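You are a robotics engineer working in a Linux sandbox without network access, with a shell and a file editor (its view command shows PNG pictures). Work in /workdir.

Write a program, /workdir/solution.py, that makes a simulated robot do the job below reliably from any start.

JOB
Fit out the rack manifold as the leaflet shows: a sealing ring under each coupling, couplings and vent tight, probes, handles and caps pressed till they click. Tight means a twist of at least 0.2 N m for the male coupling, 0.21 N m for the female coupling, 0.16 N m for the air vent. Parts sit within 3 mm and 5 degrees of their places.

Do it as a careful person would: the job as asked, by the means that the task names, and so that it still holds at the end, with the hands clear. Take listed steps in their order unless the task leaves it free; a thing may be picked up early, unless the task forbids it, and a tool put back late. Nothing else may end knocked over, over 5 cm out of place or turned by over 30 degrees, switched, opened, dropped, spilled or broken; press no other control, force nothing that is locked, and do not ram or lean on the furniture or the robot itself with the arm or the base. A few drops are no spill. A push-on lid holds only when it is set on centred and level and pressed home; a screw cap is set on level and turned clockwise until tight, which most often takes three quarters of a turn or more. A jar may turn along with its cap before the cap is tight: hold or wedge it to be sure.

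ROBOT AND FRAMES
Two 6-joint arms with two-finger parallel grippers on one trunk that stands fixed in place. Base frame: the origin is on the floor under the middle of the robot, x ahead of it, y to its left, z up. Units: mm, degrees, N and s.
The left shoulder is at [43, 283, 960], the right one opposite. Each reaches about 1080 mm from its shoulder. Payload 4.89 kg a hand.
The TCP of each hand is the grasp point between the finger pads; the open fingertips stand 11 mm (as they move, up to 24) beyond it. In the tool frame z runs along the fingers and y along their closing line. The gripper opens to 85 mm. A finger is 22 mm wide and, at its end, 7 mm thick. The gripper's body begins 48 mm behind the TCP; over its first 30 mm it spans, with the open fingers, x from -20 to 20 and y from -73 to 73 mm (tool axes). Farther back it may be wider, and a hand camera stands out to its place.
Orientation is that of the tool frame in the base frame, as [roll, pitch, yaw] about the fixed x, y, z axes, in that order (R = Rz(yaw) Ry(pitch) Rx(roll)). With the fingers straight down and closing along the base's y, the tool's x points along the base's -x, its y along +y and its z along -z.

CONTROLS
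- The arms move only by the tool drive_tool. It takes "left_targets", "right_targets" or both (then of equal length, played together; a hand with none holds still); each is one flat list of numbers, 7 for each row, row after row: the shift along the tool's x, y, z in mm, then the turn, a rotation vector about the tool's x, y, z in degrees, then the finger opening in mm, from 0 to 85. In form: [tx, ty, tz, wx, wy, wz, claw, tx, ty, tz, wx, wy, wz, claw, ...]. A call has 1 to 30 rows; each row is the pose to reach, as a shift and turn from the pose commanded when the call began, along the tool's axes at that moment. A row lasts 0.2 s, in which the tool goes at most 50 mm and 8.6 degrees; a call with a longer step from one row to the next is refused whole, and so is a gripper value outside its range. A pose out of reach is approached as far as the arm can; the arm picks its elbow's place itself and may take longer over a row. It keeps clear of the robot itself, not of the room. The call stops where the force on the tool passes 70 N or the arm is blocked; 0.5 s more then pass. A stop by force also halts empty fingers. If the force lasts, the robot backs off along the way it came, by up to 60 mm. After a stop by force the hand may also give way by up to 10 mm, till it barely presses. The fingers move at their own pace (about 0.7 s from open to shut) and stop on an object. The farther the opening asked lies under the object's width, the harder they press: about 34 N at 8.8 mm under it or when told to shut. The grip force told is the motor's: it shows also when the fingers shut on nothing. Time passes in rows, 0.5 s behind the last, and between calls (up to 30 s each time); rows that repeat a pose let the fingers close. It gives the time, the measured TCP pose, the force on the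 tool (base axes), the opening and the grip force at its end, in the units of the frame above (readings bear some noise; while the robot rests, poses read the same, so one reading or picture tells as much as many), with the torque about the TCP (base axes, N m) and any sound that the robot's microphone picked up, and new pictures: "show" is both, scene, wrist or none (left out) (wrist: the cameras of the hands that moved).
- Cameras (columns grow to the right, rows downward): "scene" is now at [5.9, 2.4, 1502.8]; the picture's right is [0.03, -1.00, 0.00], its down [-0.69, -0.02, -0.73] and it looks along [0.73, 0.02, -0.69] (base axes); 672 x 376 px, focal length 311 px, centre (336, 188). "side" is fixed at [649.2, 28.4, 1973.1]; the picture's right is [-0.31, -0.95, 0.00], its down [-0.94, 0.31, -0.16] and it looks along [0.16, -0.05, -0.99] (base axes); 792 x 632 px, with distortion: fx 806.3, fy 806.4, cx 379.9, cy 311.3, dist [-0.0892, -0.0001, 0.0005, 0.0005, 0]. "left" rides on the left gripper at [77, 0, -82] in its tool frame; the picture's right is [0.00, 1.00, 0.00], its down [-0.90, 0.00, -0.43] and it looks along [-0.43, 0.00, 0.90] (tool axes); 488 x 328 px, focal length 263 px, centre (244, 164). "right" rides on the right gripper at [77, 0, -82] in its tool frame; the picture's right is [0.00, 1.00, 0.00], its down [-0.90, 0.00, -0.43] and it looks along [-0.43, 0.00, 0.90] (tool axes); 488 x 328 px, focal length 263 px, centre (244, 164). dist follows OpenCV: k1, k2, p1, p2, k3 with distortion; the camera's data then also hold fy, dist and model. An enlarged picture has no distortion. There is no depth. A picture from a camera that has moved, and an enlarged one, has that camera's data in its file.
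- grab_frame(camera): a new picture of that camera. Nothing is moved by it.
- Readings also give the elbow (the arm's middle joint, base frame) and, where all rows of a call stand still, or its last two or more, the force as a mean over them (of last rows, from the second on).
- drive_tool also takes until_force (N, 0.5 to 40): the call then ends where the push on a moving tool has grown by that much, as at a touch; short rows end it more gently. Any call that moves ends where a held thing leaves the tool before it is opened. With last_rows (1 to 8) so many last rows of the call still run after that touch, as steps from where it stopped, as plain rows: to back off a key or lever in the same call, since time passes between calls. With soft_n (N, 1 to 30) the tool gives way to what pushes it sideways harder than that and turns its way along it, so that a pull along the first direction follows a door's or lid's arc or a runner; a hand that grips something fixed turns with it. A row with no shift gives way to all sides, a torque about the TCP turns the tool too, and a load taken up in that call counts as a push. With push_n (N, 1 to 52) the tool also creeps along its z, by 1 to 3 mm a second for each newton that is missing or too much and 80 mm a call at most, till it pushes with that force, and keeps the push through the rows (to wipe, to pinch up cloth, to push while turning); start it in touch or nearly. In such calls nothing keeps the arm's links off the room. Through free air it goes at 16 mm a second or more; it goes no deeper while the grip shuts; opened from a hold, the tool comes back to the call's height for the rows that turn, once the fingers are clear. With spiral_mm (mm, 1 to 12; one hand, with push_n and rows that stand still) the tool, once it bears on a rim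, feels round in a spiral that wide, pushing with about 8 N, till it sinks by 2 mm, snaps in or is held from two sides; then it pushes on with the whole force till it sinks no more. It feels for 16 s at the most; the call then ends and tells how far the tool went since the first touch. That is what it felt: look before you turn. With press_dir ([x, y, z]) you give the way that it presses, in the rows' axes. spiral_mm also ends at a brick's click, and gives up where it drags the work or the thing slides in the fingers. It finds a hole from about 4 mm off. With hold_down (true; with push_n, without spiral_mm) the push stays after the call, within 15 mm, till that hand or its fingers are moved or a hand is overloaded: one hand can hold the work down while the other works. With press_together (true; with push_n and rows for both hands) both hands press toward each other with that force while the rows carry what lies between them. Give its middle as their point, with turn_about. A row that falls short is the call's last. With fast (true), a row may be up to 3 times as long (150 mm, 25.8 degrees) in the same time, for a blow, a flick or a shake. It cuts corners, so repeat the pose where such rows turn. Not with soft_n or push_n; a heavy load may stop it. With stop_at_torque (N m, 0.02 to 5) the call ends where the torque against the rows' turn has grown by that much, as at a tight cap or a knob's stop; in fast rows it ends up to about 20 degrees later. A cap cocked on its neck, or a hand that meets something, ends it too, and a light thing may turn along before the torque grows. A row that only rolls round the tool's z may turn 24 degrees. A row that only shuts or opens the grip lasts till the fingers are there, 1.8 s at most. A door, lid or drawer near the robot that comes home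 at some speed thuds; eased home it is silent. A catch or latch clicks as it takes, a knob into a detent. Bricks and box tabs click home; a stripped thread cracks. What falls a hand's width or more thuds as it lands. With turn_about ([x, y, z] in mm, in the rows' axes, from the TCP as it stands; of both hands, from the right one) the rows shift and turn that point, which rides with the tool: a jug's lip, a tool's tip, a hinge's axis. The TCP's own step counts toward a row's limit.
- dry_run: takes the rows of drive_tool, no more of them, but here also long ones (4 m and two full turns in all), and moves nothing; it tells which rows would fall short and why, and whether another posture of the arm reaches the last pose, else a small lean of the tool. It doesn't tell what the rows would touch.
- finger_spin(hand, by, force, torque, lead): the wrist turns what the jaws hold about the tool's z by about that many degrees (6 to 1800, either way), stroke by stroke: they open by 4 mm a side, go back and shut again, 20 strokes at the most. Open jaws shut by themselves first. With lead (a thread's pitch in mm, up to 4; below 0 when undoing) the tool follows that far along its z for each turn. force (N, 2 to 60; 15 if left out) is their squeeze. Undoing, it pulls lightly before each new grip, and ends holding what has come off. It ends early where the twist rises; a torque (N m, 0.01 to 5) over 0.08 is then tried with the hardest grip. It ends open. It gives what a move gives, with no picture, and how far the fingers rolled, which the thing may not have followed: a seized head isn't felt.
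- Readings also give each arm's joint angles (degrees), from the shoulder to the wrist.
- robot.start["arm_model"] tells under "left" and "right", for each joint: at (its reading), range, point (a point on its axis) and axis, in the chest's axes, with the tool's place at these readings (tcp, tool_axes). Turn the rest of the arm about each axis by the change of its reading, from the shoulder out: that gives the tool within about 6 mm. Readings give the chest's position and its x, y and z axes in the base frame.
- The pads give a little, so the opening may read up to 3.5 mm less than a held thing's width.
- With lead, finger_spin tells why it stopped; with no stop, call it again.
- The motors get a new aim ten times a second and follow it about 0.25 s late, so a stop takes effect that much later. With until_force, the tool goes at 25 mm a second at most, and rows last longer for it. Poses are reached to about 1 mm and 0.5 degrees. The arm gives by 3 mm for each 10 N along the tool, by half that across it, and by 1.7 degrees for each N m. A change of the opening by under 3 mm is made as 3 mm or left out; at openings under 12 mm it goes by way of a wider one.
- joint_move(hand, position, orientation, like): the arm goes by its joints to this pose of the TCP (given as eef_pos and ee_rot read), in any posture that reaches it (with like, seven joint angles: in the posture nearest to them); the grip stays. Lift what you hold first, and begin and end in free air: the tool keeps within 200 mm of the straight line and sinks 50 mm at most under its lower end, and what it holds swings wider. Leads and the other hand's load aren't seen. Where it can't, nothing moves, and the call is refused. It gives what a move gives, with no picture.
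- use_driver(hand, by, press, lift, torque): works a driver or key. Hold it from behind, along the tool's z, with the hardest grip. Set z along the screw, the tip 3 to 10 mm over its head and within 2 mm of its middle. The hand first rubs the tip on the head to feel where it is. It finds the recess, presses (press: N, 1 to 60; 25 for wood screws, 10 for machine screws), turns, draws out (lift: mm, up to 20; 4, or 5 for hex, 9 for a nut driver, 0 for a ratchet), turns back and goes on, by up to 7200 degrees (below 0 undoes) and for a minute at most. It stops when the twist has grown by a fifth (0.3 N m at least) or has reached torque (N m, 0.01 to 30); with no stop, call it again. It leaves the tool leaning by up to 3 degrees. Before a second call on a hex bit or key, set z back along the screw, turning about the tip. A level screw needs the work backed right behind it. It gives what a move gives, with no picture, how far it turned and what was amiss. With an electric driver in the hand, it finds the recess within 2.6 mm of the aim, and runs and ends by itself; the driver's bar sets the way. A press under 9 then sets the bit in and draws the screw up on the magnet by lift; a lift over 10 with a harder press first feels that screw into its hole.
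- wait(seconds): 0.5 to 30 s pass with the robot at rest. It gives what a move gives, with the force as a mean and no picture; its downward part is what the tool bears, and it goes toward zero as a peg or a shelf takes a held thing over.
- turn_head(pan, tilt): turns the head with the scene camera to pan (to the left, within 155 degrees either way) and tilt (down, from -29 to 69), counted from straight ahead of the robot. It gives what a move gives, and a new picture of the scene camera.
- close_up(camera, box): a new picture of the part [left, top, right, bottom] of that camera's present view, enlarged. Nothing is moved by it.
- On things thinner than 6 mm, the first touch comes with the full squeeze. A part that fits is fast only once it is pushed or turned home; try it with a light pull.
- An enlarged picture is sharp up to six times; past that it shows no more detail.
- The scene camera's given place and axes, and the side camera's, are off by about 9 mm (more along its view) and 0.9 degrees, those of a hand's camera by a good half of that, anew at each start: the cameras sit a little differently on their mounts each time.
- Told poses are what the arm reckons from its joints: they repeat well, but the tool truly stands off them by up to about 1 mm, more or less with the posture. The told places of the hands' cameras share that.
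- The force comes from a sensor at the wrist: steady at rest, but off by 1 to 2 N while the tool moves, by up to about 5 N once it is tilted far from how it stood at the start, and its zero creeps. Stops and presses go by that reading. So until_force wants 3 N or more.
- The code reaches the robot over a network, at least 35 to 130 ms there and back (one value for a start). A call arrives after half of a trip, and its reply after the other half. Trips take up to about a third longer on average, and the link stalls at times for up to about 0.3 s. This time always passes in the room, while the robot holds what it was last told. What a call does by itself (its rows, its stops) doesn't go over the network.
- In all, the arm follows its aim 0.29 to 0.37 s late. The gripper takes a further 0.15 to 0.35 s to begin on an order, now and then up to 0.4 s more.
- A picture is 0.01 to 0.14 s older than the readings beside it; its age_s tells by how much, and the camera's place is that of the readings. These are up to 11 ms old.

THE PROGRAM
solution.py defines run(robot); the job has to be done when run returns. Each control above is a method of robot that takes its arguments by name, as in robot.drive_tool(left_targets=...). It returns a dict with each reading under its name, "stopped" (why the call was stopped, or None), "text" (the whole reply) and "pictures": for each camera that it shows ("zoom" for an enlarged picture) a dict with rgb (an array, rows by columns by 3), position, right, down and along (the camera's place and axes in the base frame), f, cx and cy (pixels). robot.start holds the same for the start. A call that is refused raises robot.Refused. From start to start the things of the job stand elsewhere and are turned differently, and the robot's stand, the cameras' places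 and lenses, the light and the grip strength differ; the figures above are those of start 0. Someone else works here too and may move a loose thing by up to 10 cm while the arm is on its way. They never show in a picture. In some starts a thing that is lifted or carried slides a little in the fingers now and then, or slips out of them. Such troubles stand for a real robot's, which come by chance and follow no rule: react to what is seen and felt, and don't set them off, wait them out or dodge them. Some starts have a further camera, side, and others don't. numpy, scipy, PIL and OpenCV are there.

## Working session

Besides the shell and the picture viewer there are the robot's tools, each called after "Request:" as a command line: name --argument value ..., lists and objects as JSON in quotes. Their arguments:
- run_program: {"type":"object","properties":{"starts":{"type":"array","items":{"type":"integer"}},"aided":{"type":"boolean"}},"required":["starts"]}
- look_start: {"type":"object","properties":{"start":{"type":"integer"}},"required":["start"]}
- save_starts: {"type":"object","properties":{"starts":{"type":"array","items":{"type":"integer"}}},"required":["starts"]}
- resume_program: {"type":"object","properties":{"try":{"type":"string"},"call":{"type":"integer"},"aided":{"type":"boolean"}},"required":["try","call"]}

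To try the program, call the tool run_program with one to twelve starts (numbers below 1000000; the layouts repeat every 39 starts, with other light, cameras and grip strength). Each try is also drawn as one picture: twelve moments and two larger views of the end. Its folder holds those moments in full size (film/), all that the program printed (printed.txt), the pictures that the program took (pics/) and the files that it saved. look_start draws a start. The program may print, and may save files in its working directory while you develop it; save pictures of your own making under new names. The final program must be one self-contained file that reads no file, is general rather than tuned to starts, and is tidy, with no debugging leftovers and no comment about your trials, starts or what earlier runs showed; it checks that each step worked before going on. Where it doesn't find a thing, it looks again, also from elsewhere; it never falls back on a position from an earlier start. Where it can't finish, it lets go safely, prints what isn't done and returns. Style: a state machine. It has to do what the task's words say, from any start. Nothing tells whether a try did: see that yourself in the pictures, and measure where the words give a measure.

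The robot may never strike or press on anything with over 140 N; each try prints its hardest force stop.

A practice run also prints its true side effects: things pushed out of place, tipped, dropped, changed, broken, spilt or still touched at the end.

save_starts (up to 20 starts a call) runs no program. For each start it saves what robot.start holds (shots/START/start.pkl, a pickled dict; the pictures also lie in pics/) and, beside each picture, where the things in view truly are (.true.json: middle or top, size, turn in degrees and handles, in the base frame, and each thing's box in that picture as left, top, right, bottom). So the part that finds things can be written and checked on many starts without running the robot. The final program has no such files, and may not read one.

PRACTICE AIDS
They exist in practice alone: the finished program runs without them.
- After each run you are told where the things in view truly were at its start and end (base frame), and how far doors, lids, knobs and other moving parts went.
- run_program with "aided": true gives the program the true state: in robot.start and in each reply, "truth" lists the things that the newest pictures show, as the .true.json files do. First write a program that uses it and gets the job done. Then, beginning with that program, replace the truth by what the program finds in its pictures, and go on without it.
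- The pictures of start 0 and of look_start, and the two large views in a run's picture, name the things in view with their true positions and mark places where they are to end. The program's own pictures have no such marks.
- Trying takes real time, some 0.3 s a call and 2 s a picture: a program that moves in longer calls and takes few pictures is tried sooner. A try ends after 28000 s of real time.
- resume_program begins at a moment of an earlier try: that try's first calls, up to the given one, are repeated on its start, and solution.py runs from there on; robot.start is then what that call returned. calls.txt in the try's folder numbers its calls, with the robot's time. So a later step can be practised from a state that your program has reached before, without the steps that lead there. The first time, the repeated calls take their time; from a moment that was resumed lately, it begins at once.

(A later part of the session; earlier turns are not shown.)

```bash
cd /workdir && cat > namecheck.py <<'EOF'
import ast, builtins, sys, symtable
src=open('solution.py').read()
tree=ast.parse(src)
top=symtable.symtable(src,'s','exec')
glob={s.get_name() for s in top.get_symbols() if s.is_assigned() or s.is_imported() or s.is_namespace()}
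used=set()
def walk(t):
    for s in t.get_symbols():
        if s.is_referenced() and (s.is_global() or t is top):
            used.add(s.get_name())
            if s.get_name() not in glob and not hasattr(builtins,s.get_name()):
                print('undefined',s.get_name(),'in',t.get_name())
        if t.get_type()=='function' and s.is_local() and s.is_assigned() and not s.is_referenced() and not s.is_parameter() and s.get_name()!='_' and not s.is_namespace():
            kids=[c for c in t.get_children()]
            def free(c): return any(x.get_name()==s.get_name() for x in c.get_symbols()) or any(free(k) for k in c.get_children())
            if not any(free(c) for c in kids): print('unused local',s.get_name(),'in',t.get_name())
    for c in t.get_children(): walk(c)
walk(top)
print('unused globals',sorted(glob-used-{'run'}))
attrs={n.attr for n in ast.walk(tree) if isinstance(n,ast.Attribute) and isinstance(n.ctx,ast.Load)}
meths={n.name for c in ast.walk(tree) if isinstance(c,ast.ClassDef) for n in c.body if isinstance(n,ast.FunctionDef)}
print('unused methods',sorted(m for m in meths-attrs if not m.startswith('__')))
stored={n.attr for n in ast.walk(tree) if isinstance(n,ast.Attribute) and isinstance(n.ctx,ast.Store)}
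fields={n.target.id for c in ast.walk(tree) if isinstance(c,ast.ClassDef) for n in c.body if isinstance(n,ast.AnnAssign)}
fields|={t.id for c in ast.walk(tree) if isinstance(c,ast.ClassDef) for n in c.body if isinstance(n,ast.Assign) for t in n.targets if isinstance(t,ast.Name)}
own={n.attr for n in ast.walk(tree) if isinstance(n,ast.Attribute) and isinstance(n.ctx,ast.Load) and isinstance(n.value,ast.Name) and n.value.id in('self','arm','world','job','thing','shape','view','part','grip','link')}
print('unknown attrs',sorted(own-meths-stored-fields))
print('unused attrs',sorted((stored|fields)-attrs))
EOF
python3 namecheck.py; cat src/h_arm.py
```

```text
unused local at in misses
unused local light in find_rims
undefined self in top
unused local outline in identify
unused local margin in identify
unused local colour in take_stock
unused local height in is_reversed
unused local first in swing
unused local last in swing
unused local inward in lifted
unused local height in lifted
unused local least in route
unused local out in vantage
unused local band in spot_manifold
unused local colours in leads
unused local penalty in best_pick
unused local world in best_place
unused local places in plan_drag
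unused local swept in plan_drag
unused local M in plan_bar_grip
unused local job in locate
unused local skin in plan
unused local shapes in restore
unused local names in snapshot
undefined _KEEP in keep
unused globals ['checkpoint', 'field', 'say', 'setup', 'truth', 'wrap']
unused methods ['bring_nearer', 'calibrate', 'check_home', 'check_ring', 'choose_job', 'feel_seat', 'feel_table', 'finish', 'fit', 'locate', 'move_part', 'plan', 'press', 'recover', 'screw', 'search', 'survey']
unknown attrs ['ALL_SETBACKS', 'JOB_MOVES', 'JOB_SETBACKS', 'JOB_TRIES', 'ROWS', 'ROW_DEGREES', 'ROW_MM']
unused attrs []

# ---------------------------------------------------------------------------
# The robot's arms and cameras
# ---------------------------------------------------------------------------

class Setback(Exception):
    """A step did not work out; the state machine decides how to go on."""


class Upset(Setback):
    """A setback which shows that the table is not as it was surveyed."""


class Link:
    """Passes calls to the robot and keeps its newest readings."""

    def __init__(self, robot):
        self.robot = robot
        self.readings = dict(robot.start)
        self.sounds = []

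    def call(self, control, **arguments):
        try:
            reply = getattr(self.robot, control)(**arguments)
        except self.robot.Refused as refusal:
            raise Setback(f"{control} was refused: {refusal}") from None
        self.readings.update(reply)
        if reply.get("heard"):
            self.sounds.append(str(reply["heard"]))
            if DEBUG: log('  heard', reply["heard"])
        return reply


class Camera:
    def __init__(self, link, name):
        self.link, self.name = link, name
        self.mount = np.eye(4)
        self.whole = View(link.robot.start["pictures"][name])
        self.balance = colour_balance(self.whole.rgb)

    def told(self):
        return self.whole.told

    def develop(self, picture):
        return View(picture, self.mount, self.balance)

    def outlook(self, told=None):
        """The camera's whole field as it stands now, without taking a picture."""
        view = copy.copy(self.whole)
        view.told, view.mount = self.told() if told is None else told, self.mount
        return view

    def picture(self):
        return self.develop(self.link.call("grab_frame", camera=self.name)["pictures"][self.name])

    def close_up(self, point, height):
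        """An enlarged picture that covers this many mm round the point."""
        view = self.outlook()
        share = np.clip(height * view.scale(point) / view.size[1], 1 / 6, 1.0)
        if share > 0.9:
            return self.picture()
        half = view.size * share / 2
        centre = np.clip(view.project(point) + 0.5, half, view.size - half)
        box = np.clip(np.r_[centre - half, centre + half], 0, np.r_[view.size, view.size])
        reply = self.link.call("close_up", camera=self.name, box=box.tolist())
        return self.develop(reply["pictures"]["zoom"])


class HandCamera(Camera):
    def __init__(self, link, arm):
        super().__init__(link, arm.name)
        self.arm = arm
        self.in_tool = inverse(arm.pose) @ self.whole.told

    def told(self):
        return self.arm.pose @ self.in_tool

    def develop(self, picture):
        view, opening = super().develop(picture), round(min(self.arm.opening, 85))
        view.told = self.arm.corrected(view.told @ inverse(self.in_tool)) @ self.in_tool
        tool = view.told @ inverse(self.in_tool)
        view.gripper = [Thing("hand", shape, tool) for shape in (finger_shape(opening), link_shape(opening))]
        if self.arm.load:
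            view.gripper.append(Thing("load", self.arm.load.shape, tool @ self.arm.load.pose))
        return view


class Arm:
    """The aim is the commanded pose. The arm's own reckoning is corrected by an offset and, for each span, a height."""

    ROW_MM, ROW_DEGREES, ROWS = 46.0, 8.2, 30
    GIVE = 0.3

    def __init__(self, link, name, world):
        self.link, self.name, self.world = link, name, world
        self.load, self.grip_width = None, 0.0
        self.offset, self.heights = np.zeros(2), {}
        self.sign = 1.0 if name == "left" else -1.0
        self.model = Kinematics(link.readings["arm_model"][name], np.array(link.readings["chest position"]))
        self.base = self.model.base * self.model.mirror
        self.aim, self.claw = self.pose, min(self.opening, 85.0)
        self.camera = HandCamera(link, self)

    def reading(self, what):
        return np.array(self.link.readings[f"{self.name}_{what}"], float)

    @property
    def pose(self):
        rotation = Rotation.from_euler("xyz", self.reading("ee_rot"), degrees=True)
        return self.corrected(pose(self.reading("eef_pos"), rotation.as_matrix()))

    def span(self, point):
        return norm((point - self.base)[..., :2])

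    def corrected(self, T, sign=1.0):
        """A pose of the arm's own reckoning in the common frame, or with the other sign the reverse."""
        height = np.interp(self.span(T[:3, 3]), *zip(*sorted(self.heights.items()))) if self.heights else 0.0
        return shifted(T, sign * np.r_[self.offset, height])

    def correct(self, point, shift):
        """Learns that the hand stands this much off its reckoning at this point."""
        told = self.corrected(self.aim, -1)
        self.offset = self.offset + shift[:2]
        self.heights[self.span(point)] = self.corrected(pose(point))[2, 3] - point[2] + shift[2]
        self.aim = self.corrected(told)

    @property
    def opening(self):
        return float(self.reading("opening"))

    @property
    def force(self):
        return self.reading("ft_force")

    def act(self, control, **arguments):
        """A control that moves the hand by itself."""
        reply = self.link.call(control, hand=self.name, **arguments)
        self.aim, self.claw = self.pose, min(self.opening, 85.0)
        return reply

    def astray(self):
        """Whether the hand's position, and whether its turn, differ from the aim by more than the arm gives."""
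        miss, give = untwist(inverse(self.aim) @ self.pose), self.GIVE * max(norm(self.force) - 3, 0)
        return norm(miss[:3]) > 1.6 + give, norm(miss[3:]) > 1.0 + give

    def drive(self, poses, claw=None, **options):
        """Plays these poses as rows; returns why they were stopped, or None."""
        self.claw = self.claw if claw is None else float(np.clip(claw, 0, 85))
        poses = list(poses)
        while True:
            rows = [untwist(inverse(self.corrected(self.aim, -1)) @ self.corrected(p, -1)) for p in poses[:self.ROWS]]
            count = next((k for k, row in enumerate(rows) if k and norm(row[3:]) > 150), len(rows))
            targets = np.c_[rows[:count], np.full(count, self.claw)].ravel().tolist()
            stop = self.link.call("drive_tool", **{f"{self.name}_targets": targets}, **options)["stopped"]
            self.aim, poses = poses[count - 1], poses[count:]
            if stop or "push_n" in options:
                self.aim = self.pose if stop else pose(self.pose[:3, 3] - self.GIVE * options["push_n"] * EZ, self.aim[:3, :3])
                return stop
            if any(self.astray()):
                self.rest()
                goal, (shifted_off, turned_off) = self.aim, self.astray()
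                self.aim = pose((self.pose if shifted_off else goal)[:3, 3], (self.pose if turned_off else goal)[:3, :3])
                if len(self.rows_to(self.aim, goal, 15.0)) > 1:
                    return "it fell short of its goal"
            if not poses:
                return None
            poses = self.rows_to(self.aim, poses[0]) + poses[1:]

    def play(self, rows, claw=None):
        """Rows through free air, until the hand rests at the last of them."""
        goal = rows[-1]
        for _ in range(3):
            stop = self.drive(rows + [goal], claw)
            if stop:
                raise (Upset if "force" in stop or "blocked" in stop else Setback)(f"the {self.name} arm was stopped: {stop}")
            if np.allclose(self.aim, goal):
                return
            rows = self.rows_to(self.aim, goal)
        raise Setback(f"the {self.name} arm does not reach its goal")

    def push(self, force, rows=5, **options):
        """Presses straight down with this force, then eases off; returns why it was stopped, or None."""
        stop = self.drive([self.aim] * rows, push_n=force, press_dir=(-self.aim[2, :3]).tolist(), **options)
        if not stop:
            self.drive([shifted(self.aim, self.GIVE * force * EZ)])
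        return stop

    def rows_to(self, start, goal, step=ROW_MM):
        change = untwist(inverse(start) @ goal)
        count = math.ceil(max(norm(change[:3]) / step, norm(change[3:]) / self.ROW_DEGREES, 1) - 0.01)
        return [start @ twist(change * k / count) for k in range(1, count + 1)]

    def rows_through(self, goals, step=ROW_MM):
        rows = [self.aim]
        for goal in goals:
            rows += self.rows_to(rows[-1], goal, step)
        return rows[1:]

    def glide(self, *goals, claw=None, step=ROW_MM):
        self.play(self.rows_through(goals, step), claw)

    def swing(self, start, goal):
        """Poses from start to goal with the joints moving evenly."""
        first, last = self.model.solve(start)[0], self.model.solve(goal)[0]
        change = untwist(inverse(start) @ goal)
        count = math.ceil(max(norm(change[:3]) / self.ROW_MM, norm(change[3:]) / self.ROW_DEGREES, 1))
        while True:
            rows = [self.model.forward(first + (last - first) * k / count) for k in range(count + 1)]
            steps = np.array([untwist(inverse(a) @ b) for a, b in zip(rows, rows[1:])])
            excess = max(norm(steps[:, :3]).max() / self.ROW_MM, norm(steps[:, 3:]).max() / self.ROW_DEGREES)
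            if excess <= 1:
                return rows[1:]
            count = max(count + 1, int(count * excess))

    def settle(self, goal):
        """Goes to the goal and works the arm's slack out as far as it can."""
        if norm(self.aim[:3, 3] - goal[:3, 3]) > 0.01:
            self.glide(goal)
        for _ in range(3):
            miss = untwist(inverse(self.pose) @ goal)
            if norm(miss[:3]) > 0.5 or norm(miss[3:]) > 0.5:
                self.play([self.aim @ twist(0.5 * miss)])

    def feel(self, goal, force, step=4.0):
        """Goes toward the goal until it touches something; tells whether it did."""
        start = self.aim
        stop = self.drive(self.rows_to(start, goal, step), until_force=force)
        if stop and "force" not in stop:
            raise Setback(f"the {self.name} arm was stopped: {stop}")
        if stop and "row's line" in stop:
            way = goal[:3, 3] - start[:3, 3]
            self.aim = blend(start, goal, (self.pose[:3, 3] - start[:3, 3]) @ way / (way @ way))
        return bool(stop)

    def rise(self, height, step=25.0, claw=None):
        """Goes straight up, or up and inward where the arm's reach ends."""
        self.glide(self.within_reach(shifted(self.aim, height * EZ), 3), claw=claw, step=step)

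    def within_reach(self, T, spare=15.0):
        """The pose drawn toward the arm's base until the arm reaches it."""
        poses = shifted(T, np.outer(np.arange(0, 300, 3.0), unit((self.base - T[:3, 3]) * (1, 1, 0))))
        return poses[self.model.reaches(poses, spare).argmax()]

    def set_claw(self, opening):
        self.drive([self.aim] * 2, opening)
        return self.opening

    def rest(self):
        self.link.call("wait", seconds=0.5)

    def room(self, poses, opening, things, load=None, spacing=14.0, fingers=True, table=True):
        """The least distance of the arm, its hand and a load from the table and the things, for each pose."""
        shapes = [hand_shape(), link_shape(round(opening))] + [finger_shape(round(opening))] * fingers
        points = [shape.skin(spacing) for shape in shapes] + ([apply(load.pose, load.shape.skin(spacing / 2))] if load else [])
        placed = carried(poses, np.vstack(points))
        joints = self.model.solve(poses)[2]
        along = np.array([(1, 0, 0, 0), (0, 1, 0, 0), (0, 0, 1, 0), (0, 0, 0.8, 0.2), (0, 0, 0.6, 0.4), (0, 0, 0.3, 0.7)])
        links = self.world.clearance(along @ joints, things, 95.0) - 68
        hand = (self.world.clearance if table else self.world.gaps)(placed, things)
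        return np.minimum(hand.min(-1), links.min(-1))

    def lifted(self, T):
        """Poses within reach over this one, from the lowest up."""
        inward = unit((self.base - T[:3, 3]) * (1, 1, 0))
        for height in (0, 50, 100, 170, 260):
            options = [shifted(T, height * EZ + back * inward) for back in (0, 30, 70, 130) if back <= height]
            yield from itertools.islice((option for option in options if self.model.reaches(option, 4)), 1)

    def route(self, start, goal, opening):
        """Rows from start to goal that keep clear of everything, or None."""
        things = self.world.known()
        room = lambda rows: self.room(rows, opening, things, self.load, 22.0).min()
        ends = []
        for T in (start, goal):
            least = min(room([T]) - 1.5, 4.0)
            ends.append([top for top in self.lifted(T) if room(self.rows_to(T, top, 8.0)) > least] or [T])
        for a, b in sorted(itertools.product(*ends), key=lambda ab: ab[0][2, 3] + ab[1][2, 3]):
            rows = self.swing(a, b)
            halves = [blend(p, q, 0.5) for p, q in zip([a] + rows, rows)]
            needed = 18.0 if len(rows) > 3 else min(18.0, room([a, b]) - 2)
            if self.model.reaches(np.array(rows), 2).all() and room(rows + halves) > needed:
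                up = self.rows_to(start, a) + [a] if norm(a[:3, 3] - start[:3, 3]) > 1 else []
                down = [b] + self.rows_to(b, goal) if norm(b[:3, 3] - goal[:3, 3]) > 1 else []
                return up + rows + down
        return None

    def travel(self, goal, claw=None):
        """Goes to a free pose by a way that touches nothing."""
        opening = max(self.opening, claw or 0.0)
        rows = self.route(self.aim, goal, opening)
        if rows is None:
            home = fingers_down((520, 300 * self.sign, self.world.level + 300))
            legs = self.route(self.aim, home, opening), self.route(home, goal, opening)
            if None in legs:
                raise Setback(f"no free way for the {self.name} arm")
            rows = legs[0] + legs[1]
        self.play(rows + [goal] * 2, claw)

    def park(self):
        goal = fingers_down((400, 600 * self.sign, self.world.level + 270))
        if norm(self.pose[:3, 3] - goal[:3, 3]) > 20:
            self.travel(goal, None if self.load else 85)

    def effort(self, poses, start=None):
        """Roughly the seconds that it takes to get to these poses."""
        start = self.aim if start is None else start
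        turned = abs(self.model.solve(poses)[0] - self.model.solve(start)[0]).max(-1)
        return np.maximum(turned / 40, norm(np.asarray(poses)[..., :3, 3] - start[:3, 3]) / 230)

    def vantage(self, point, distance, apart_from=(), ignoring=()):
        """A pose from which the camera looks down at the point, well apart from the given eyes."""
        camera = self.camera.in_tool @ self.camera.mount
        out = unit((point - self.base) * (1, 1, 0))
        leans = [turn(np.cross(out, EZ), a) @ turn(out, b) for a, b in
                 ((0, 0), (-12, 0), (12, 0), (25, 0), (38, 0), (0, 18), (0, -18), (25, 18), (25, -18))]
        turns = np.array([lean @ frame(-EZ, heading(yaw)) for lean in leans for yaw in range(0, 360, 30)])
        aims = unit([(u, v, 1) for u in (-0.3, 0, 0.3) for v in (-0.25, -0.05)])
        rays = np.einsum("nij,aj->nai", turns @ camera[:3, :3], aims).reshape(-1, 3)
        poses = np.tile(np.eye(4), (len(rays), 1, 1))
        poses[:, :3, :3] = np.repeat(turns, len(aims), 0)
        poses[:, :3, 3] = point - rays * distance - poses[:, :3, :3] @ camera[:3, 3]
        cost = (np.degrees(np.arccos(-rays[:, 2])) / 16) ** 2 + self.effort(poses)
        for eye in apart_from:
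            cost += (np.maximum(32 - np.degrees(np.arccos((rays @ unit(point - eye)).clip(-1, 1))), 0) / 4) ** 2
        things = self.world.known(*ignoring)
        lines = point - rays[:, None] * np.arange(15, 130, 8.0)[:, None]
        cost += 0.5 * np.maximum(16 - self.world.gaps(lines, things).min(1), 0)
        for k in np.argsort(np.where(self.model.reaches(poses, 12), cost, np.inf))[:60]:
            if self.model.reaches(poses[k], 12) and self.room([poses[k]], 85, self.world.known(), self.load, 22.0) > 12:
                return poses[k]
        raise Setback(f"the {self.name} arm finds no place to look from")

    def look(self, point, distance, height, apart_from=(), ignoring=()):
        """Goes and takes a picture that covers this many mm round the point."""
        goal = self.vantage(point, distance, apart_from, ignoring)
        self.travel(goal, None if self.load else 85)
        return self.camera.close_up(point, height)
```

```bash
cd /workdir && cat src/n_machine.py src/m_mounting.py
```

```text
# ---------------------------------------------------------------------------
# The state machine
# ---------------------------------------------------------------------------

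State = enum.Enum("State", "SPOT_MANIFOLD CALIBRATE SURVEY TAKE_STOCK FEEL_TABLE CHOOSE_JOB BRING_NEARER LOCATE SEARCH "
                           "PLAN MOVE_PART FIT CHECK_RING FEEL_SEAT SCREW PRESS CHECK_HOME RECOVER FINISH END")


class Assembly:
    """Each state has a method of its name, which does the state's work and returns the next state."""

    JOB_SETBACKS, JOB_MOVES, JOB_TRIES, ALL_SETBACKS = 10, 16, 3, 40

    def __init__(self, robot):
        self.link, self.world, self.jobs = Link(robot), World(), make_jobs()
        self.arms = [Arm(self.link, name, self.world) for name in ("left", "right")]
        self.head = Camera(self.link, "scene")
        self.arm, self.job, self.part, self.pick, self.stand = self.arms[0], None, None, None, False
        self.findings, self.surveyed, self.levelled = {}, False, False
        self.views, self.visited = [], []
        self.setbacks = self.failed_recoveries = 0

    def run(self):
        state = State.SPOT_MANIFOLD
        while state is not State.END:
            if DEBUG: trace(self, state)
            try:
                state = getattr(self, state.name.lower())()
            except Setback as setback:
                state = self.set_back(state, setback)

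    def set_back(self, state, setback):
        print(f"Setback: {setback}.")
        if DEBUG: log('SETBACK', state.name, self.job, '|', setback)
        self.setbacks += 1
        self.failed_recoveries = self.failed_recoveries + 1 if state is State.RECOVER else 0
        if self.job:
            self.job.setbacks += 1
        if isinstance(setback, Upset) or (self.job and self.job.setbacks % 3 == 0):
            self.surveyed = False
        return State.RECOVER if self.setbacks < self.ALL_SETBACKS and self.failed_recoveries < 5 else State.FINISH

    def use(self, arm):
        """Makes this the working arm, with the other one out of its way."""
        for other in self.arms:
            if other is not arm:
                self.arm = other
                other.park()
        self.arm = arm
        return arm

    def nearest_arms(self, point):
        """The arms, the one that is better placed for this point first."""
        return sorted(self.arms, key=lambda arm: arm.span(point) - 40 * (arm is self.arm))

    def fitters(self, job):
        place = self.world.place(job.port)
        return [arm for arm in self.nearest_arms(place) if spare_reach(arm, place) > 8]

    def spots(self):
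        """Free spots from which the present job's part can go on to its place."""
        fitters = self.fitters(self.job) if self.job else []
        return free_spots([self.arm] + (fitters[:1] if self.arm not in fitters else []), self.part)

    def spot_manifold(self):
        for arm in self.arms:
            arm.park()
        middle = np.r_[self.world.AREA.mean(0), self.world.level + BAR_TOP]
        for pan, aside in ((None, 0), (20, 300), (-20, -300), (0, 0)):
            if pan is not None:
                self.link.call("turn_head", pan=pan, tilt=45)
                self.head.whole = self.head.picture()
            T, score = spot_manifold(self.world, [self.head.close_up(middle + aside * EY, 460)])
            if DEBUG: log('  scene score %.2f' % score)
            if score > 0.3:
                self.world.move_manifold(T)
                return State.CALIBRATE if len(self.findings) < 2 else State.SURVEY
        raise Setback("the manifold is not in sight")

    def calibrate(self):
        for arm in self.arms:
            if arm not in self.findings:
                self.findings[arm] = calibrate(self.use(arm))
        reconcile(self.world, self.findings)
        return State.SURVEY

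    def survey(self):
        world = self.world
        if world.fixtures:
            find_manifold(self.use(self.nearest_arms(world.manifold.middle)[0]))
        arms = sorted(self.arms, key=lambda arm: arm is not self.arm)
        self.views, self.visited = [view for arm in arms for view in overview(self.use(arm))], []
        find_fixtures(world, self.views)
        if DEBUG: log('  fixtures', [(f.name, f.pose[:2, 3].round(), round(bearing(f.pose[:3, 0]))) for f in world.fixtures])
        self.surveyed = True
        return State.TAKE_STOCK

    def take_stock(self):
        """Inspects the places where the last wide views show something of a missing part's colour."""
        spots = [spot for spot in leads(self.world, self.views) if all(norm(spot - old) > 25 for old in self.visited)]
        if not spots or len(self.visited) > 30:
            if DEBUG: stock(self)
            return State.CHOOSE_JOB if self.levelled else State.FEEL_TABLE
        spot = min(spots[:8], key=lambda p: (self.nearest_arms(p)[0] is not self.arm, norm(p - self.arm.aim[:3, 3])))
        self.visited.append(spot)
        inspect(self.use(self.nearest_arms(spot)[0]), spot)
        return State.TAKE_STOCK

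    def feel_table(self):
        self.levelled = True
        for arm in sorted(self.arms, key=lambda arm: arm is not self.arm):
            for spot, _ in free_spots([arm], None)[:1]:
                touch_table(self.use(arm), spot)
        return State.CHOOSE_JOB

    def open_jobs(self):
        return [job for job in self.jobs if not job.done and job.setbacks < self.JOB_SETBACKS]

    def choose_job(self):
        self.job = job = next((job for job in self.open_jobs() if job.needs is None or job.needs.done), None)
        if job is None:
            return State.FINISH
        if not all(self.fitters(other) for other in self.open_jobs()) and (job.setbacks < 3 or not self.fitters(job)):
            return State.BRING_NEARER
        if job.part is None:
            return State.LOCATE
        self.use(self.arm if self.arm in self.fitters(job) else self.fitters(job)[0])
        return State.CHECK_RING if job.kind in RINGS else State.FEEL_SEAT

    def bring_nearer(self):
        """Drags the manifold to where the arms reach all its ports, after clearing the way."""
        world = self.world
        shift, in_the_way = plan_drag(self.arms, [job.port for job in self.open_jobs()])
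        if DEBUG: log('  drag', shift, [p.name for p in in_the_way])
        world.reserved = [Thing("manifold", world.manifold.shape, shifted(world.manifold.pose, shift))]
        self.count_move()
        if in_the_way:
            return self.clear_away(in_the_way)
        arm, T = plan_bar_grip(self.arms, shift)
        drag(self.use(arm), T, shift)
        find_manifold(arm)
        world.reserved, self.job.moves = [], self.job.moves - 0.5
        return State.CHOOSE_JOB

    def count_move(self):
        self.job.moves += 1
        if self.job.moves > self.JOB_MOVES:
            raise Setback(f"the {self.job} does not come any nearer to being fitted")

    def locate(self):
        """Chooses a part for the job and measures how it lies now."""
        job, place = self.job, self.world.place(self.job.port)
        parts = [part for part in self.world.loose() if (part.kind, part.colour) == (job.kind, job.colour)]
        self.part = part = min(parts, key=lambda p: math.inf if p.pose is None else norm(p.middle - place))
        if part.pose is None:
            return State.SEARCH
        self.count_move()
        inspect(self.use(self.nearest_arms(part.middle)[0]), part.middle)
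        if DEBUG: log('  located', part.name, part.pose is not None and (part.middle, part.pose[:3, 2], round(float(part.quality), 2)))
        return State.LOCATE if part.pose is None else State.PLAN

    def search(self):
        """Looks for a missing part: round where it was last, then all over the table, then from other sides."""
        job, place = self.job, self.part.last_seen
        job.searches += 1
        self.views, self.visited = [], []
        if place is not None:
            self.part.last_seen, place = None, np.r_[place[:2], self.world.level]
            job.searches -= 1
            arm = self.use(self.nearest_arms(place)[0])
            for _ in range(2):
                self.views.append(arm.look(place, 340, 400, [view.eye for view in self.views]))
        elif job.searches % 2:
            return State.SURVEY
        elif job.searches < 5:
            for spot in hiding_places(self.world):
                arm, eyes = self.use(self.nearest_arms(spot)[0]), [spot + 300 * EZ] * (job.searches > 2)
                self.views.append(arm.look(spot, 300, 400, eyes))
        else:
            job.setbacks = self.JOB_SETBACKS
            raise Setback(f"the {self.part.name} is nowhere to be seen")
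        return State.TAKE_STOCK

    def plan(self):
        """Fits the part if it lies right for that; else stands it up, lays it in the open, or clears its neighbours."""
        job, part = self.job, self.part
        off = inverse(self.world.manifold.pose @ job.seat) @ part.pose
        if norm(off[:2, 3]) < 3 and off[2, 3] < job.depth - 1.2 and off[2, 2] > 0.995 and job.tries < self.JOB_TRIES:
            job.part, part.seat = part, job.seat @ off
            return State.CHOOSE_JOB
        for arm in self.nearest_arms(part.middle):
            self.pick = plan_fitting(arm, job, part) if arm in self.fitters(job) else None
            if self.pick:
                self.use(arm)
                return State.FIT
        if self.choose_move(part.kind is not PROBE):
            return State.MOVE_PART
        skin = apply(part.pose, part.shape.skin(6.0))
        gaps = {other: self.world.gaps(skin, [other], 60.0).min() for other in self.world.loose()
                if other is not part and other.pose is not None}
        return self.clear_away(sorted((other for other in gaps if gaps[other] < 45), key=gaps.get))

    def choose_move(self, may_stand):
        """Finds an arm and a pick for moving the present part to a free spot; tells whether there is one."""
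        working = self.arm
        for self.arm in self.nearest_arms(self.part.middle):
            spots = self.spots()
            standing = plan_move(self.arm, self.part, True, spots) if may_stand else None
            lying = plan_move(self.arm, self.part, False, spots) if not standing or standing.cost > 9 else None
            if DEBUG: log('  moves', self.arm.name, standing and round(standing.cost, 1), lying and round(lying.cost, 1))
            self.stand = bool(standing and (not lying or standing.cost < lying.cost + 6))
            self.pick = standing if self.stand else lying
            if self.pick:
                self.use(self.arm)
                return True
        self.arm = working
        return False

    def clear_away(self, parts):
        for self.part in parts:
            inspect(self.use(self.nearest_arms(self.part.middle)[0]), self.part.middle)
            if self.part.pose is None:
                return State.CHOOSE_JOB
            if self.choose_move(self.part.kind is not PROBE):
                return State.MOVE_PART
        raise Setback(f"there is no way to get at what is needed for the {self.job}")

    def move_part(self):
        take(self.arm, self.part, self.pick)
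        set_down(self.arm, self.part, self.pick.hold, self.stand, self.spots())
        return State.CHOOSE_JOB

    def fit(self):
        arm, job, part = self.arm, self.job, self.part
        take(arm, part, self.pick)
        view = locate_place(arm, job)
        if job.torque and job.needs and ring_offset(self.world, job.needs, view) > 3:
            job.needs.done = False
            raise Setback(f"the ring for the {job} is not in its seat")
        self.link.sounds.clear()
        insert(arm, job, part)
        job.part, job.tries, job.clicked = part, 0, "snap" in self.link.sounds
        part.seat, held = inverse(self.world.manifold.pose) @ arm.pose @ arm.load.pose, arm.load.pose
        if job.torque and norm(held[:2, 3]) < 1.5 and angle_between(held[:3, 2], -EZ) < 2.5:
            part.pose, arm.load = arm.pose @ held, None
            return State.SCREW
        let_go(arm, part, 2.5 if job.kind in RINGS else 5.0)
        return State.CHECK_RING if job.kind in RINGS else State.FEEL_SEAT

    def give_up_seat(self):
        """From now on the job's part counts as lying loose somewhere near its place."""
        job = self.job
        job.part.lose(self.world.place(job.port))
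        job.part = None
        raise Setback(f"the {job} does not sit in its place")

    def accept(self):
        job = self.job
        job.part.seat, job.done = job.seat, True
        self.world.move_manifold(self.world.manifold.pose)
        print(f"Fitted: the {job}.")
        return State.CHOOSE_JOB

    def check_ring(self):
        self.job.tries += 1
        if ring_offset(self.world, self.job, locate_place(self.arm, self.job)) > 2.0:
            self.give_up_seat()
        return self.accept()

    def feel_seat(self):
        """Touches the part that was put in its place, to see whether it can be fastened there."""
        arm, job = self.arm, self.job
        proud = touch_top(arm, job)
        if not -3 < proud < job.depth - 1.2 or job.tries >= self.JOB_TRIES:
            arm.rise(30)
            self.give_up_seat()
        if not job.torque:
            return State.PRESS
        arm.rise(15)
        grip_in_place(arm, job, proud)
        return State.SCREW

    def screw(self):
        self.job.tries += 1
        screw_home(self.arm, self.job)
        return State.CHECK_HOME

    def press(self):
        self.job.tries += 1
        press_home(self.arm, self.job)
        self.arm.rise(6, 6.0)
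        if not self.job.clicked:
            raise Setback(f"the {self.job} has not clicked")
        return State.CHECK_HOME

    def check_home(self):
        """A part that has clicked or got tight must also stand at the right height."""
        proud = touch_top(self.arm, self.job)
        self.arm.rise(30)
        if abs(proud) > 2.3:
            self.job.clicked = False
            raise Setback(f"the {self.job} is not down in its place")
        return self.accept()

    def recover(self):
        """Gets the hand free and empty, then takes up the work where it stands."""
        arm = self.arm
        if arm.load and not still_holds(arm):
            self.part.lose(arm.pose[:3, 3])
            arm.load = None
        if arm.load and self.failed_recoveries > 1:
            abandon(arm, self.part)
        if arm.room([arm.aim], arm.opening, self.world.known(), arm.load) < 15:
            arm.feel(arm.within_reach(shifted(arm.aim, 50 * EZ), 3), 12, 5.0)
        if arm.load:
            set_down(arm, self.part, self.pick.hold, self.part.kind is not PROBE, self.spots())
        return State.CHOOSE_JOB if self.surveyed else State.SPOT_MANIFOLD

    def finish(self):
        """Lets go of whatever is held, takes both hands clear and reports."""
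        for arm in sorted(self.arms, key=lambda arm: arm is not self.arm):
            try:
                if arm.load:
                    abandon(arm, self.part)
                arm.park()
            except Setback as setback:
                print(f"The {arm.name} arm stays where it is: {setback}.")
        left = [str(job) for job in self.jobs if not job.done]
        print("Not done: " + "; ".join(left) + "." if left else "The manifold is fitted out.")
        return State.END


def run(robot):
    Assembly(robot).run()


# ---------------------------------------------------------------------------
# Working on the manifold
# ---------------------------------------------------------------------------

def spare_reach(arm, points):
    """How many mm farther the arm could reach with its fingers down at working height over these points."""
    tools = shifted(fingers_down((0, 0, arm.world.level + 165)), np.asarray(points) * (1, 1, 0))
    return arm.model.solve(tools)[1]


def plan_drag(arms, ports):
    """The shortest shift of the manifold that brings these ports within reach, and the parts in its way."""
    world = arms[0].world
    manifold, shifts = world.manifold, level_shifts(180, 10.0)
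    places = np.array([world.place(port) for port in ports]) + shifts[:, None]
    spare = np.max([spare_reach(arm, places) for arm in arms], 0).min(1)
    costs = norm(shifts) + 8 * np.maximum(28 - spare, 0)
    skin = apply(manifold.pose, manifold.shape.skin(14.0))
    things = [thing for thing in world.fixtures + world.loose() if thing.pose is not None]
    needed = [min(world.gaps(skin, [thing]).min() - 0.5, 5.0) for thing in things]
    best = (math.inf, None, [])
    for k in np.argsort(costs)[:250]:
        if costs[k] < best[0] and spare[k] > 12:
            swept = skin + np.linspace(0, 1, 12)[:, None, None] * shifts[k]
            met = [thing for thing, gap in zip(things, needed) if world.gaps(swept, [thing], 6.0).min() < gap]
            cost = costs[k] + sum(60 if isinstance(thing, Part) else 1000 for thing in met)
            if cost < best[0]:
                best = cost, shifts[k], [thing for thing in met if isinstance(thing, Part)]
    if best[1] is None:
        raise Setback("the manifold cannot be brought within reach")
    return best[1:]


def plan_bar_grip(arms, shift):
    """An arm and a pose in which it can take one of the bars and shift the manifold."""
    world = arms[0].world
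    M = world.manifold.pose
    poses = [fingers_down(apply(M, (x, y, 24 + finger_tip(36))), side * M[:3, 1])
             for x in (-148, -66, 6, 63, 113) for y in BAR_Y.values() for side in (1, -1)]
    options = [(abs(np.cross(T[:3, 3] - M[:3, 3], unit(shift))[2]) + 3 * arm.effort(T), k, arm, T)
               for k, (arm, T) in enumerate(itertools.product(arms, poses))]
    for *_, arm, T in sorted(options):
        way = np.array([T, shifted(T, 60 * EZ), shifted(T, shift), shifted(T, shift + 60 * EZ)])
        if (arm.model.reaches(way, 10).all() and arm.room(way[:2], 54, world.known(), spacing=6.0).min() > 3
                and arm.room(way[2:], 54, world.fixtures).min() > 3):
            return arm, T
    raise Setback("there is no place to take the manifold by")


def drag(arm, T, shift):
    arm.travel(shifted(T, 60 * EZ), 54)
    if arm.feel(T, 7, 5.0):
        raise Upset("the fingers met something on their way to the bar")
    arm.set_claw(26)
    start = arm.pose[:3, 3]
    arm.feel(shifted(arm.aim, shift), 35, 4.0)
    arm.world.move_manifold(shifted(arm.world.manifold.pose, (arm.pose[:3, 3] - start) * (1, 1, 0)))
    arm.set_claw(54)
    arm.rise(65)


def sight_place(arm, job, eyes):
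    """Looks at the job's place; returns the view and how far off the place lies, or None if it doesn't show."""
    world, port = arm.world, job.port
    centre = world.place(port)
    if job.kind in CAPS or job.kind is HANDLE:
        carrier = job.needs.part if job.kind in CAPS else Thing("valve", VALVE, world.manifold.pose @ pose((port.x, port.y, 0)))
        view = arm.look(carrier.middle, 200, 70, eyes, [carrier])
        sights = [(view, hidden_from(view, carrier.middle, world.known(carrier, world.manifold)))]
        T, quality = find_upright(carrier.shape, carrier.pose, sights, 8, (0, 20, 40) if job.kind in CAPS else (0,))
        at = centre + T[:3, 3] - carrier.pose[:3, 3]
    else:
        view = arm.look(centre, 190, 2 * port.rims[1][0] + 24, eyes, [job.part])
        others = world.known(world.manifold, job.part, job.needs and job.needs.part)
        at, quality = find_rims(view, centre, port.rims, 7, hidden_from(view, centre, others))
    if DEBUG: log('  place', job, at - centre, 'q %.2f' % quality)
    return view, (at - centre) * (1, 1, 0) if quality > 0.3 else None


def locate_place(arm, job):
    """Corrects the manifold's position by a look at the job's place; a large correction needs a second look."""
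    world, eyes, offsets = arm.world, [], [np.zeros(3)]
    for _ in range(3):
        view, offset = sight_place(arm, job, eyes)
        eyes.append(view.eye)
        if offset is not None:
            if norm(offset) < 2.5 or any(norm(offset - other) < 1.5 for other in offsets):
                world.move_manifold(shifted(world.manifold.pose, offset))
                return view
            offsets.append(offset)
    raise Upset(f"the place for the {job} is not where it was")


def ring_offset(world, job, view):
    """How far the ring of this job lies off the middle of its port; infinite if it isn't there."""
    seat = world.manifold.pose @ job.seat
    sights = [(view, hidden_from(view, seat[:3, 3], world.known(world.manifold, job.part)))]
    T, quality = find_upright(job.part.shape, seat, sights, 4)
    if DEBUG: log('  ring', (T - seat)[:3, 3], 'q %.2f' % quality)
    return norm((T - seat)[:2, 3]) if quality > 0.3 else math.inf


def insert(arm, job, part):
    """Lowers the held part into its place, feeling for the opening if it meets the rim."""
    world, hold = arm.world, part.kind.holds[0]
    for _ in range(3):
        grip = inverse(arm.load.pose)
        fit = best_fit(arm, part, hold, grip, seats_of(world, job, hold, grip), arm.aim)
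        if fit is None:
            raise Setback(f"there is no room to fit the {job}")
        T = fit[0]
        arm.travel(shifted(T, (job.depth + 16) * EZ))
        if not measure_load(arm, part):
            break
    else:
        raise Setback(f"the {part.name} keeps sliding in the fingers")
    if job.kind in RINGS:
        arm.settle(shifted(T, 3 * EZ))
        arm.feel(shifted(arm.aim, -5 * EZ), 3, 1.0)
        if DEBUG: log('  lowered', job, (arm.pose - T)[:3, 3])
        return
    arm.settle(shifted(T, (job.depth + 6) * EZ))
    arm.feel(shifted(arm.aim, -(job.depth + 8) * EZ), 4, 1.0)
    stop = None
    for spiral in ({}, {"spiral_mm": 4}, {"spiral_mm": 6}, None):
        left = arm.pose[2, 3] - T[2, 3]
        if DEBUG: log('  lowered', job, 'left %.1f of %.1f' % (left, job.depth), (arm.pose - T)[:2, 3], 'F', arm.force, (stop or '')[30:60])
        if left < (job.depth - 1.2 if stop else 0.68 * job.depth):
            dragged = (arm.pose - T)[:3, 3] * (1, 1, 0)
            world.move_manifold(shifted(world.manifold.pose, dragged * (norm(dragged) > 3 and not stop)))
            return
        if spiral is not None:
            stop = arm.push(10, 2 if spiral else 5, **spiral)
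    arm.rise(job.depth + 15)
    raise Setback(f"the {job} does not go in")


def grip_in_place(arm, job, proud):
    """Sets the open fingers round a part that stands in its port."""
    world, part, hold = arm.world, job.part, job.kind.holds[0]
    seats = shifted(world.manifold.pose @ job.seat, proud * EZ) @ spins(10)
    fit = best_fit(arm, part, hold, top_grips(part, job.kind.tips)[0], seats, arm.aim)
    if fit is None:
        raise Setback(f"there is no room to take hold of the {job}")
    arm.travel(shifted(fit[0], 45 * EZ), hold.width + 12)
    if arm.feel(fit[0], 7, 5.0):
        raise Setback(f"the fingers met something on their way to the {job}")


def screw_home(arm, job):
    """Turns the part between the fingers until the twist says that it is tight; a second try first undoes it a little."""
    if job.tries > 1:
        arm.act("finger_spin", by=-540, force=25, lead=-job.pitch)
    for _ in range(3):
        stop = arm.act("finger_spin", by=1800, force=25, torque=job.torque, lead=job.pitch)["stopped"]
        if DEBUG: log('  spin', stop, arm.link.readings.get('fingers rolled'), arm.link.readings.get('strokes'), 'z %.1f' % arm.pose[2, 3], 'open', arm.opening)
        if stop:
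            break
    arm.set_claw(job.kind.holds[0].width + 14)
    arm.rise(40)
    if "torque" not in (stop or ""):
        raise Setback(f"the {job} does not get tight")


def fingertips_at_home(arm, job):
    """The pose in which the closed fingertips rest on the job's part once it is home."""
    height = 20.0 if job.kind is HANDLE else job.part.shape.high[2]
    T = fingertips_on(arm, apply(arm.world.manifold.pose @ job.seat, height * EZ))
    if T is None:
        raise Setback(f"the fingertips do not reach the {job}")
    return T


def touch_top(arm, job):
    """Sets the closed fingertips on the part; returns how far it stands proud."""
    T = fingertips_at_home(arm, job)
    arm.travel(shifted(T, (job.depth + 12) * EZ), 0)
    proud = touch_down(arm, T, job.depth + 4)
    if DEBUG: log('  top', job, 'proud %.1f' % proud)
    return proud


def press_home(arm, job):
    """Presses on with the fingertips, harder and harder, until the part clicks."""
    for force in (15, 25, 35, 45, 52):
        if job.clicked:
            return
        arm.link.sounds.clear()
        arm.push(force, 6)
        job.clicked = "snap" in arm.link.sounds
        if DEBUG: log('  press', force, 'z %.1f' % arm.pose[2, 3], arm.force)
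```

```bash
cd /workdir && grep -n "def top" -A6 solution.py | head -30; grep -n "_KEEP" solution.py; cat build.py; cat exp/full.py; nproc; free -g
```

```text
738:    def top(self):
739-        return np.array([self.x, self.y, self.z])
740-
741-
742-MALE_PORTS = {c: Port(MALE_X, y, 66.4, ((13.8, 0), (15.45, 0), (9.6, -1.4))) for c, y in BAR_Y.items()}
743-FEMALE_PORTS = {c: Port(FEMALE_X, y, 66.4, ((16.0, 0), (17.67, 0), (11.7, -1.4))) for c, y in BAR_Y.items()}
744-WELLS = {c: Port(WELL_X, y, 74.0, ((4.64, 0), (8.03, 0))) for c, y in BAR_Y.items()}
--
1762:def top_grips(part, tips):
1763-    """The grips straight along the part's axis, with the fingertips at this height on it."""
1764-    hold = part.kind.holds[0]
1765-    return spins(10 if hold.is_round else 180) @ fingers_down((0, 0, tips + finger_tip(hold.width)))
1766-
1767-
1768-def way_out(arm, part, T, opening):
2656:    _pickle.dump((tag,_LOG[1]._n,{k:v for k,v in pack(view).items() if k!='rgb'},part.kind.name,part.colour,before,T,tool),_KEEP); _KEEP.flush()
2680:    global _KEEP
2682:    robot=Rec(robot,d['n'] if d else 0); _LOG[:]=open('debug.txt','w'),robot; _KEEP=open('keep.pkl','wb')
"""build.py                -> final solution.py (debug lines stripped)
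   build.py dev [RUN N] [STOP-expr] -> state machine with logging; RUN N resumes from runs/RUN/states/N.pkl
   build.py exp/x.py       -> experiment.   Always writes lib.py (sources) for offline use."""
import glob, sys, re
src=''.join(open(f).read() for f in sorted(glob.glob('/workdir/src/*.py')))
open('/workdir/lib.py','w').write(src)
a=sys.argv[1:]
if not a:
    src=''.join(l for l in src.splitlines(True) if not l.strip().startswith('if DEBUG')).replace('DEBUG = False\n\n\n','')
    assert 'DEBUG' not in src
else:
    src+='\n\n'+open('/workdir/exp/devtools.py').read()+'\n\n'+open('/workdir/exp/full.py').read()
    if a[0]=='dev':
        a=a[1:]
        if len(a)>=2: src+=f"RESUME='/workdir/runs/{a[0]}/states/{a[1]}.pkl'\n"; a=a[2:]
        if a: src+=f"STOP=lambda m,state: {a[0]}\n"
    else: src+='\n\n'+open(a[0]).read()
open('/workdir/solution.py','w').write(src.rstrip()+'\n')
def keep(tag,view,part,before,T,tool):
    _pickle.dump((tag,_LOG[1]._n,{k:v for k,v in pack(view).items() if k!='rgb'},part.kind.name,part.colour,before,T,tool),_KEEP); _KEEP.flush()
def stock(m):
    for p in m.world.loose(): log('   ',p.name, None if p.pose is None else (p.middle.round(1), p.pose[:3,2], round(float(p.quality),2)))
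_last=[None]
def trace(m,state):
    if state is State.TAKE_STOCK and _last[0] is state: return
    _last[0]=state
    log(state.name,m.arm.name,m.job if state in (State.LOCATE,State.FEEL_SEAT) else '','t=%.0f'%m.link.readings['clock'],'real=%.0f'%(_time.time()-_LOG[1]._t))
    if state in (State.CHOOSE_JOB,State.SURVEY,State.RECOVER):
        d=snapshot(m.world,m.arms,_LOG[1]._n); P=m.world.parts
        d['jobs']=[dict(part=j.part and P.index(j.part),done=j.done,setbacks=j.setbacks,moves=j.moves,searches=j.searches,tries=j.tries,clicked=j.clicked) for j in m.jobs]
        d['m']=dict(state=state.name,arm=m.arms.index(m.arm),job=m.job and m.jobs.index(m.job),part=m.part and P.index(m.part),surveyed=m.surveyed,widths=[a.grip_width for a in m.arms],hold=m.pick and m.part.kind.holds.index(m.pick.hold) if m.pick and m.pick.hold in m.part.kind.holds else None)
        _os.makedirs('states',exist_ok=True); _pickle.dump(d,open(f'states/{d["n"]}.pkl','wb'))
    if STOP and STOP(m,state): raise SystemExit
def resume(m,d):
    restore(d,m.world,m.arms); P=m.world.parts; e=d['m']
    for j,v in zip(m.jobs,d['jobs']): j.__dict__.update(v); j.part=None if v['part'] is None else P[v['part']]; j.setbacks=j.moves=j.searches=0
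    m.arm=m.arms[e['arm']]; m.job=None if e['job'] is None else m.jobs[e['job']]; m.part=None if e['part'] is None else P[e['part']]
    m.findings={a:None for a in m.arms}; m.levelled=True; m.surveyed=e['surveyed']
    for a,w in zip(m.arms,e['widths']): a.grip_width=w
    if e['hold'] is not None: m.pick=Pick(m.part.kind.holds[e['hold']],None,0,None,0)
    return State[e['state']]
STOP=None; RESUME=None
def run(robot):
    global _KEEP
    d=_pickle.load(open(RESUME,'rb')) if RESUME else None
    robot=Rec(robot,d['n'] if d else 0); _LOG[:]=open('debug.txt','w'),robot; _KEEP=open('keep.pkl','wb')
    m=Assembly(robot)
    if d:
        first=resume(m,d); real=m.spot_manifold
        def once(): m.spot_manifold=real; return first
        m.spot_manifold=once
    import contextlib,io
    try:
        with contextlib.redirect_stdout(io.StringIO()): m.run()
    except SystemExit: pass
    print('left:',[str(j) for j in m.jobs if not j.done][:3],'setbacks',m.setbacks)
2
               total        used        free      shared  buff/cache   available
Mem:               3           0           3           0           0           3
Swap:              0           0           0
```

Request:
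run_program --starts '[0,8,21]' --aided true

```text
start 0: the program ran to its end; ended at 2518 s after 1370 calls; force stops 0; side effects: none; picture: runs/020_start0/film.png
truly, at the start (base frame, mm): rack manifold middle [790.0, 17.0, 777.0], turned -90.0 degrees; small sealing ring middle [701.0, 271.0, 761.0], turned -84.0 degrees; large sealing ring middle [695.0, 326.0, 761.0], turned -84.0 degrees; small sealing ring middle [763.0, 278.0, 761.0], turned -84.0 degrees; large sealing ring middle [756.0, 333.0, 761.0], turned -84.0 degrees; male coupling middle [915.0, -64.0, 752.0], turned 124.0 degrees; small dust cap middle [615.0, -246.0, 750.0], turned 22.0 degrees; female coupling middle [842.0, -290.0, 764.0], turned -27.0 degrees; large dust cap middle [976.0, -380.0, 747.0], turned 54.0 degrees; temperature probe middle [937.0, 214.0, 749.0], turned -119.0 degrees; valve handle middle [940.0, 299.0, 747.0], turned -136.0 degrees; male coupling middle [727.0, -285.0, 762.0], turned 163.0 degrees; small dust cap middle [940.0, -131.0, 750.0], turned 136.0 degrees; female coupling middle [831.0, -204.0, 764.0], turned -111.0 degrees; large dust cap middle [925.0, -236.0, 747.0], turned -154.0 degrees; temperature probe middle [821.0, 268.0, 759.0], turned 171.0 degrees
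truly, at the end (base frame, mm): rack manifold middle [790.0, 18.0, 777.0], turned -90.0 degrees; small sealing ring middle [748.0, 46.0, 806.0], turned -155.0 degrees; large sealing ring middle [749.0, -19.0, 806.0], turned -126.0 degrees; small sealing ring middle [832.0, 45.0, 806.0], turned -161.0 degrees; large sealing ring middle [832.0, -19.0, 806.0], turned -134.0 degrees; male coupling middle [748.0, 46.0, 825.0], turned -10.0 degrees; small dust cap middle [748.0, 46.0, 848.0], turned 63.0 degrees; female coupling middle [748.0, -19.0, 827.0], turned -86.0 degrees; large dust cap middle [748.0, -19.0, 855.0], turned 11.0 degrees; temperature probe middle [832.0, -69.0, 822.0], turned -172.0 degrees; valve handle middle [748.0, 123.0, 812.0], turned -90.0 degrees; male coupling middle [832.0, 45.0, 825.0], turned 2.0 degrees; small dust cap middle [832.0, 46.0, 848.0], turned 38.0 degrees; female coupling middle [832.0, -20.0, 827.0], turned -115.0 degrees; large dust cap middle [832.0, -20.0, 855.0], turned -108.0 degrees; temperature probe middle [748.0, -69.0, 822.0], turned -170.0 degrees
left: [] setbacks 2

start 8: the program ran to its end; ended at 3294 s after 2301 calls; force stops 2, the hardest at 70 N; side effects: none; picture: runs/020_start8/film.png
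truly, at the start (base frame, mm): rack manifold middle [811.0, -27.0, 777.0], turned -86.0 degrees; small sealing ring middle [773.0, 199.0, 761.0], turned -92.0 degrees; large sealing ring middle [775.0, 254.0, 761.0], turned -92.0 degrees; small sealing ring middle [835.0, 197.0, 761.0], turned -92.0 degrees; large sealing ring middle [837.0, 252.0, 761.0], turned -92.0 degrees; male coupling middle [853.0, -276.0, 762.0], turned -125.0 degrees; small dust cap middle [849.0, -455.0, 750.0], turned 32.0 degrees; female coupling middle [752.0, -453.0, 754.0], turned 173.0 degrees; large dust cap middle [934.0, -442.0, 747.0], turned 95.0 degrees; temperature probe middle [673.0, 176.0, 749.0], turned 40.0 degrees; valve handle middle [662.0, 97.0, 747.0], turned 97.0 degrees; male coupling middle [681.0, -301.0, 753.0], turned 127.0 degrees; small dust cap middle [815.0, -210.0, 751.0], turned -170.0 degrees; female coupling middle [945.0, -347.0, 754.0], turned -165.0 degrees; large dust cap middle [582.0, -320.0, 747.0], turned 144.0 degrees; temperature probe middle [762.0, 317.0, 759.0], turned 167.0 degrees
truly, at the end (base frame, mm): rack manifold middle [811.0, -28.0, 777.0], turned -86.0 degrees; small sealing ring middle [767.0, -2.0, 806.0], turned -60.0 degrees; large sealing ring middle [772.0, -68.0, 806.0], turned -145.0 degrees; small sealing ring middle [851.0, 3.0, 806.0], turned -87.0 degrees; large sealing ring middle [835.0, 258.0, 760.0], turned -102.0 degrees; male coupling middle [767.0, -3.0, 825.0], turned -6.0 degrees; small dust cap middle [767.0, -3.0, 848.0], turned 92.0 degrees; female coupling middle [772.0, -68.0, 827.0], turned 103.0 degrees; large dust cap middle [772.0, -68.0, 855.0], turned 152.0 degrees; temperature probe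 middle [859.0, -112.0, 822.0], turned -173.0 degrees; valve handle middle [762.0, 74.0, 812.0], turned -84.0 degrees; male coupling middle [851.0, 3.0, 825.0], turned -71.0 degrees; small dust cap middle [581.0, 100.0, 751.0], turned -103.0 degrees; female coupling middle [945.0, -347.0, 754.0], turned -165.0 degrees; large dust cap middle [582.0, -320.0, 747.0], turned 144.0 degrees; temperature probe middle [775.0, -118.0, 822.0], turned -155.0 degrees
left: ['orange large ring on the return bar', 'red female coupling on the return bar', 'red small cap on the return bar'] setbacks 29

start 21: the program ran to its end; ended at 3054 s after 1914 calls; force stops 0; side effects: none; picture: runs/020_start21/film.png
truly, at the start (base frame, mm): rack manifold middle [890.0, 117.0, 777.0], turned -90.0 degrees; small sealing ring middle [787.0, 381.0, 761.0], turned -90.0 degrees; large sealing ring middle [787.0, 436.0, 761.0], turned -90.0 degrees; small sealing ring middle [849.0, 381.0, 761.0], turned -90.0 degrees; large sealing ring middle [849.0, 436.0, 761.0], turned -90.0 degrees; male coupling middle [1026.0, -9.0, 752.0], turned -155.0 degrees; small dust cap middle [741.0, 52.0, 750.0], turned 122.0 degrees; female coupling middle [1015.0, -214.0, 759.0], turned 122.0 degrees; large dust cap middle [936.0, -261.0, 757.0], turned -159.0 degrees; temperature probe middle [1038.0, 360.0, 749.0], turned -91.0 degrees; valve handle middle [745.0, 275.0, 747.0], turned 125.0 degrees; male coupling middle [763.0, 117.0, 752.0], turned 93.0 degrees; small dust cap middle [704.0, -22.0, 750.0], turned 46.0 degrees; female coupling middle [864.0, -304.0, 754.0], turned 54.0 degrees; large dust cap middle [1037.0, -98.0, 747.0], turned 19.0 degrees; temperature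 probe middle [755.0, 199.0, 749.0], turned -53.0 degrees
truly, at the end (base frame, mm): rack manifold middle [801.0, 76.0, 777.0], turned -90.0 degrees; small sealing ring middle [759.0, 104.0, 806.0], turned -72.0 degrees; large sealing ring middle [759.0, 39.0, 806.0], turned -116.0 degrees; small sealing ring middle [843.0, 104.0, 806.0], turned -148.0 degrees; large sealing ring middle [843.0, 39.0, 806.0], turned -108.0 degrees; male coupling middle [759.0, 104.0, 825.0], turned -120.0 degrees; small dust cap middle [759.0, 104.0, 848.0], turned 144.0 degrees; female coupling middle [759.0, 39.0, 827.0], turned -22.0 degrees; large dust cap middle [759.0, 39.0, 855.0], turned -101.0 degrees; temperature probe middle [843.0, -11.0, 821.0], turned 117.0 degrees; valve handle middle [580.0, 80.0, 747.0], turned 71.0 degrees; male coupling middle [843.0, 104.0, 825.0], turned -29.0 degrees; small dust cap middle [843.0, 104.0, 848.0], turned 112.0 degrees; female coupling middle [843.0, 39.0, 827.0], turned 43.0 degrees; large dust cap middle [843.0, 39.0, 855.0], turned -174.0 degrees; temperature probe middle [759.0, -11.0, 821.0], turned 175.0 degrees
left: ['blue handle on the supply bar'] setbacks 14
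```

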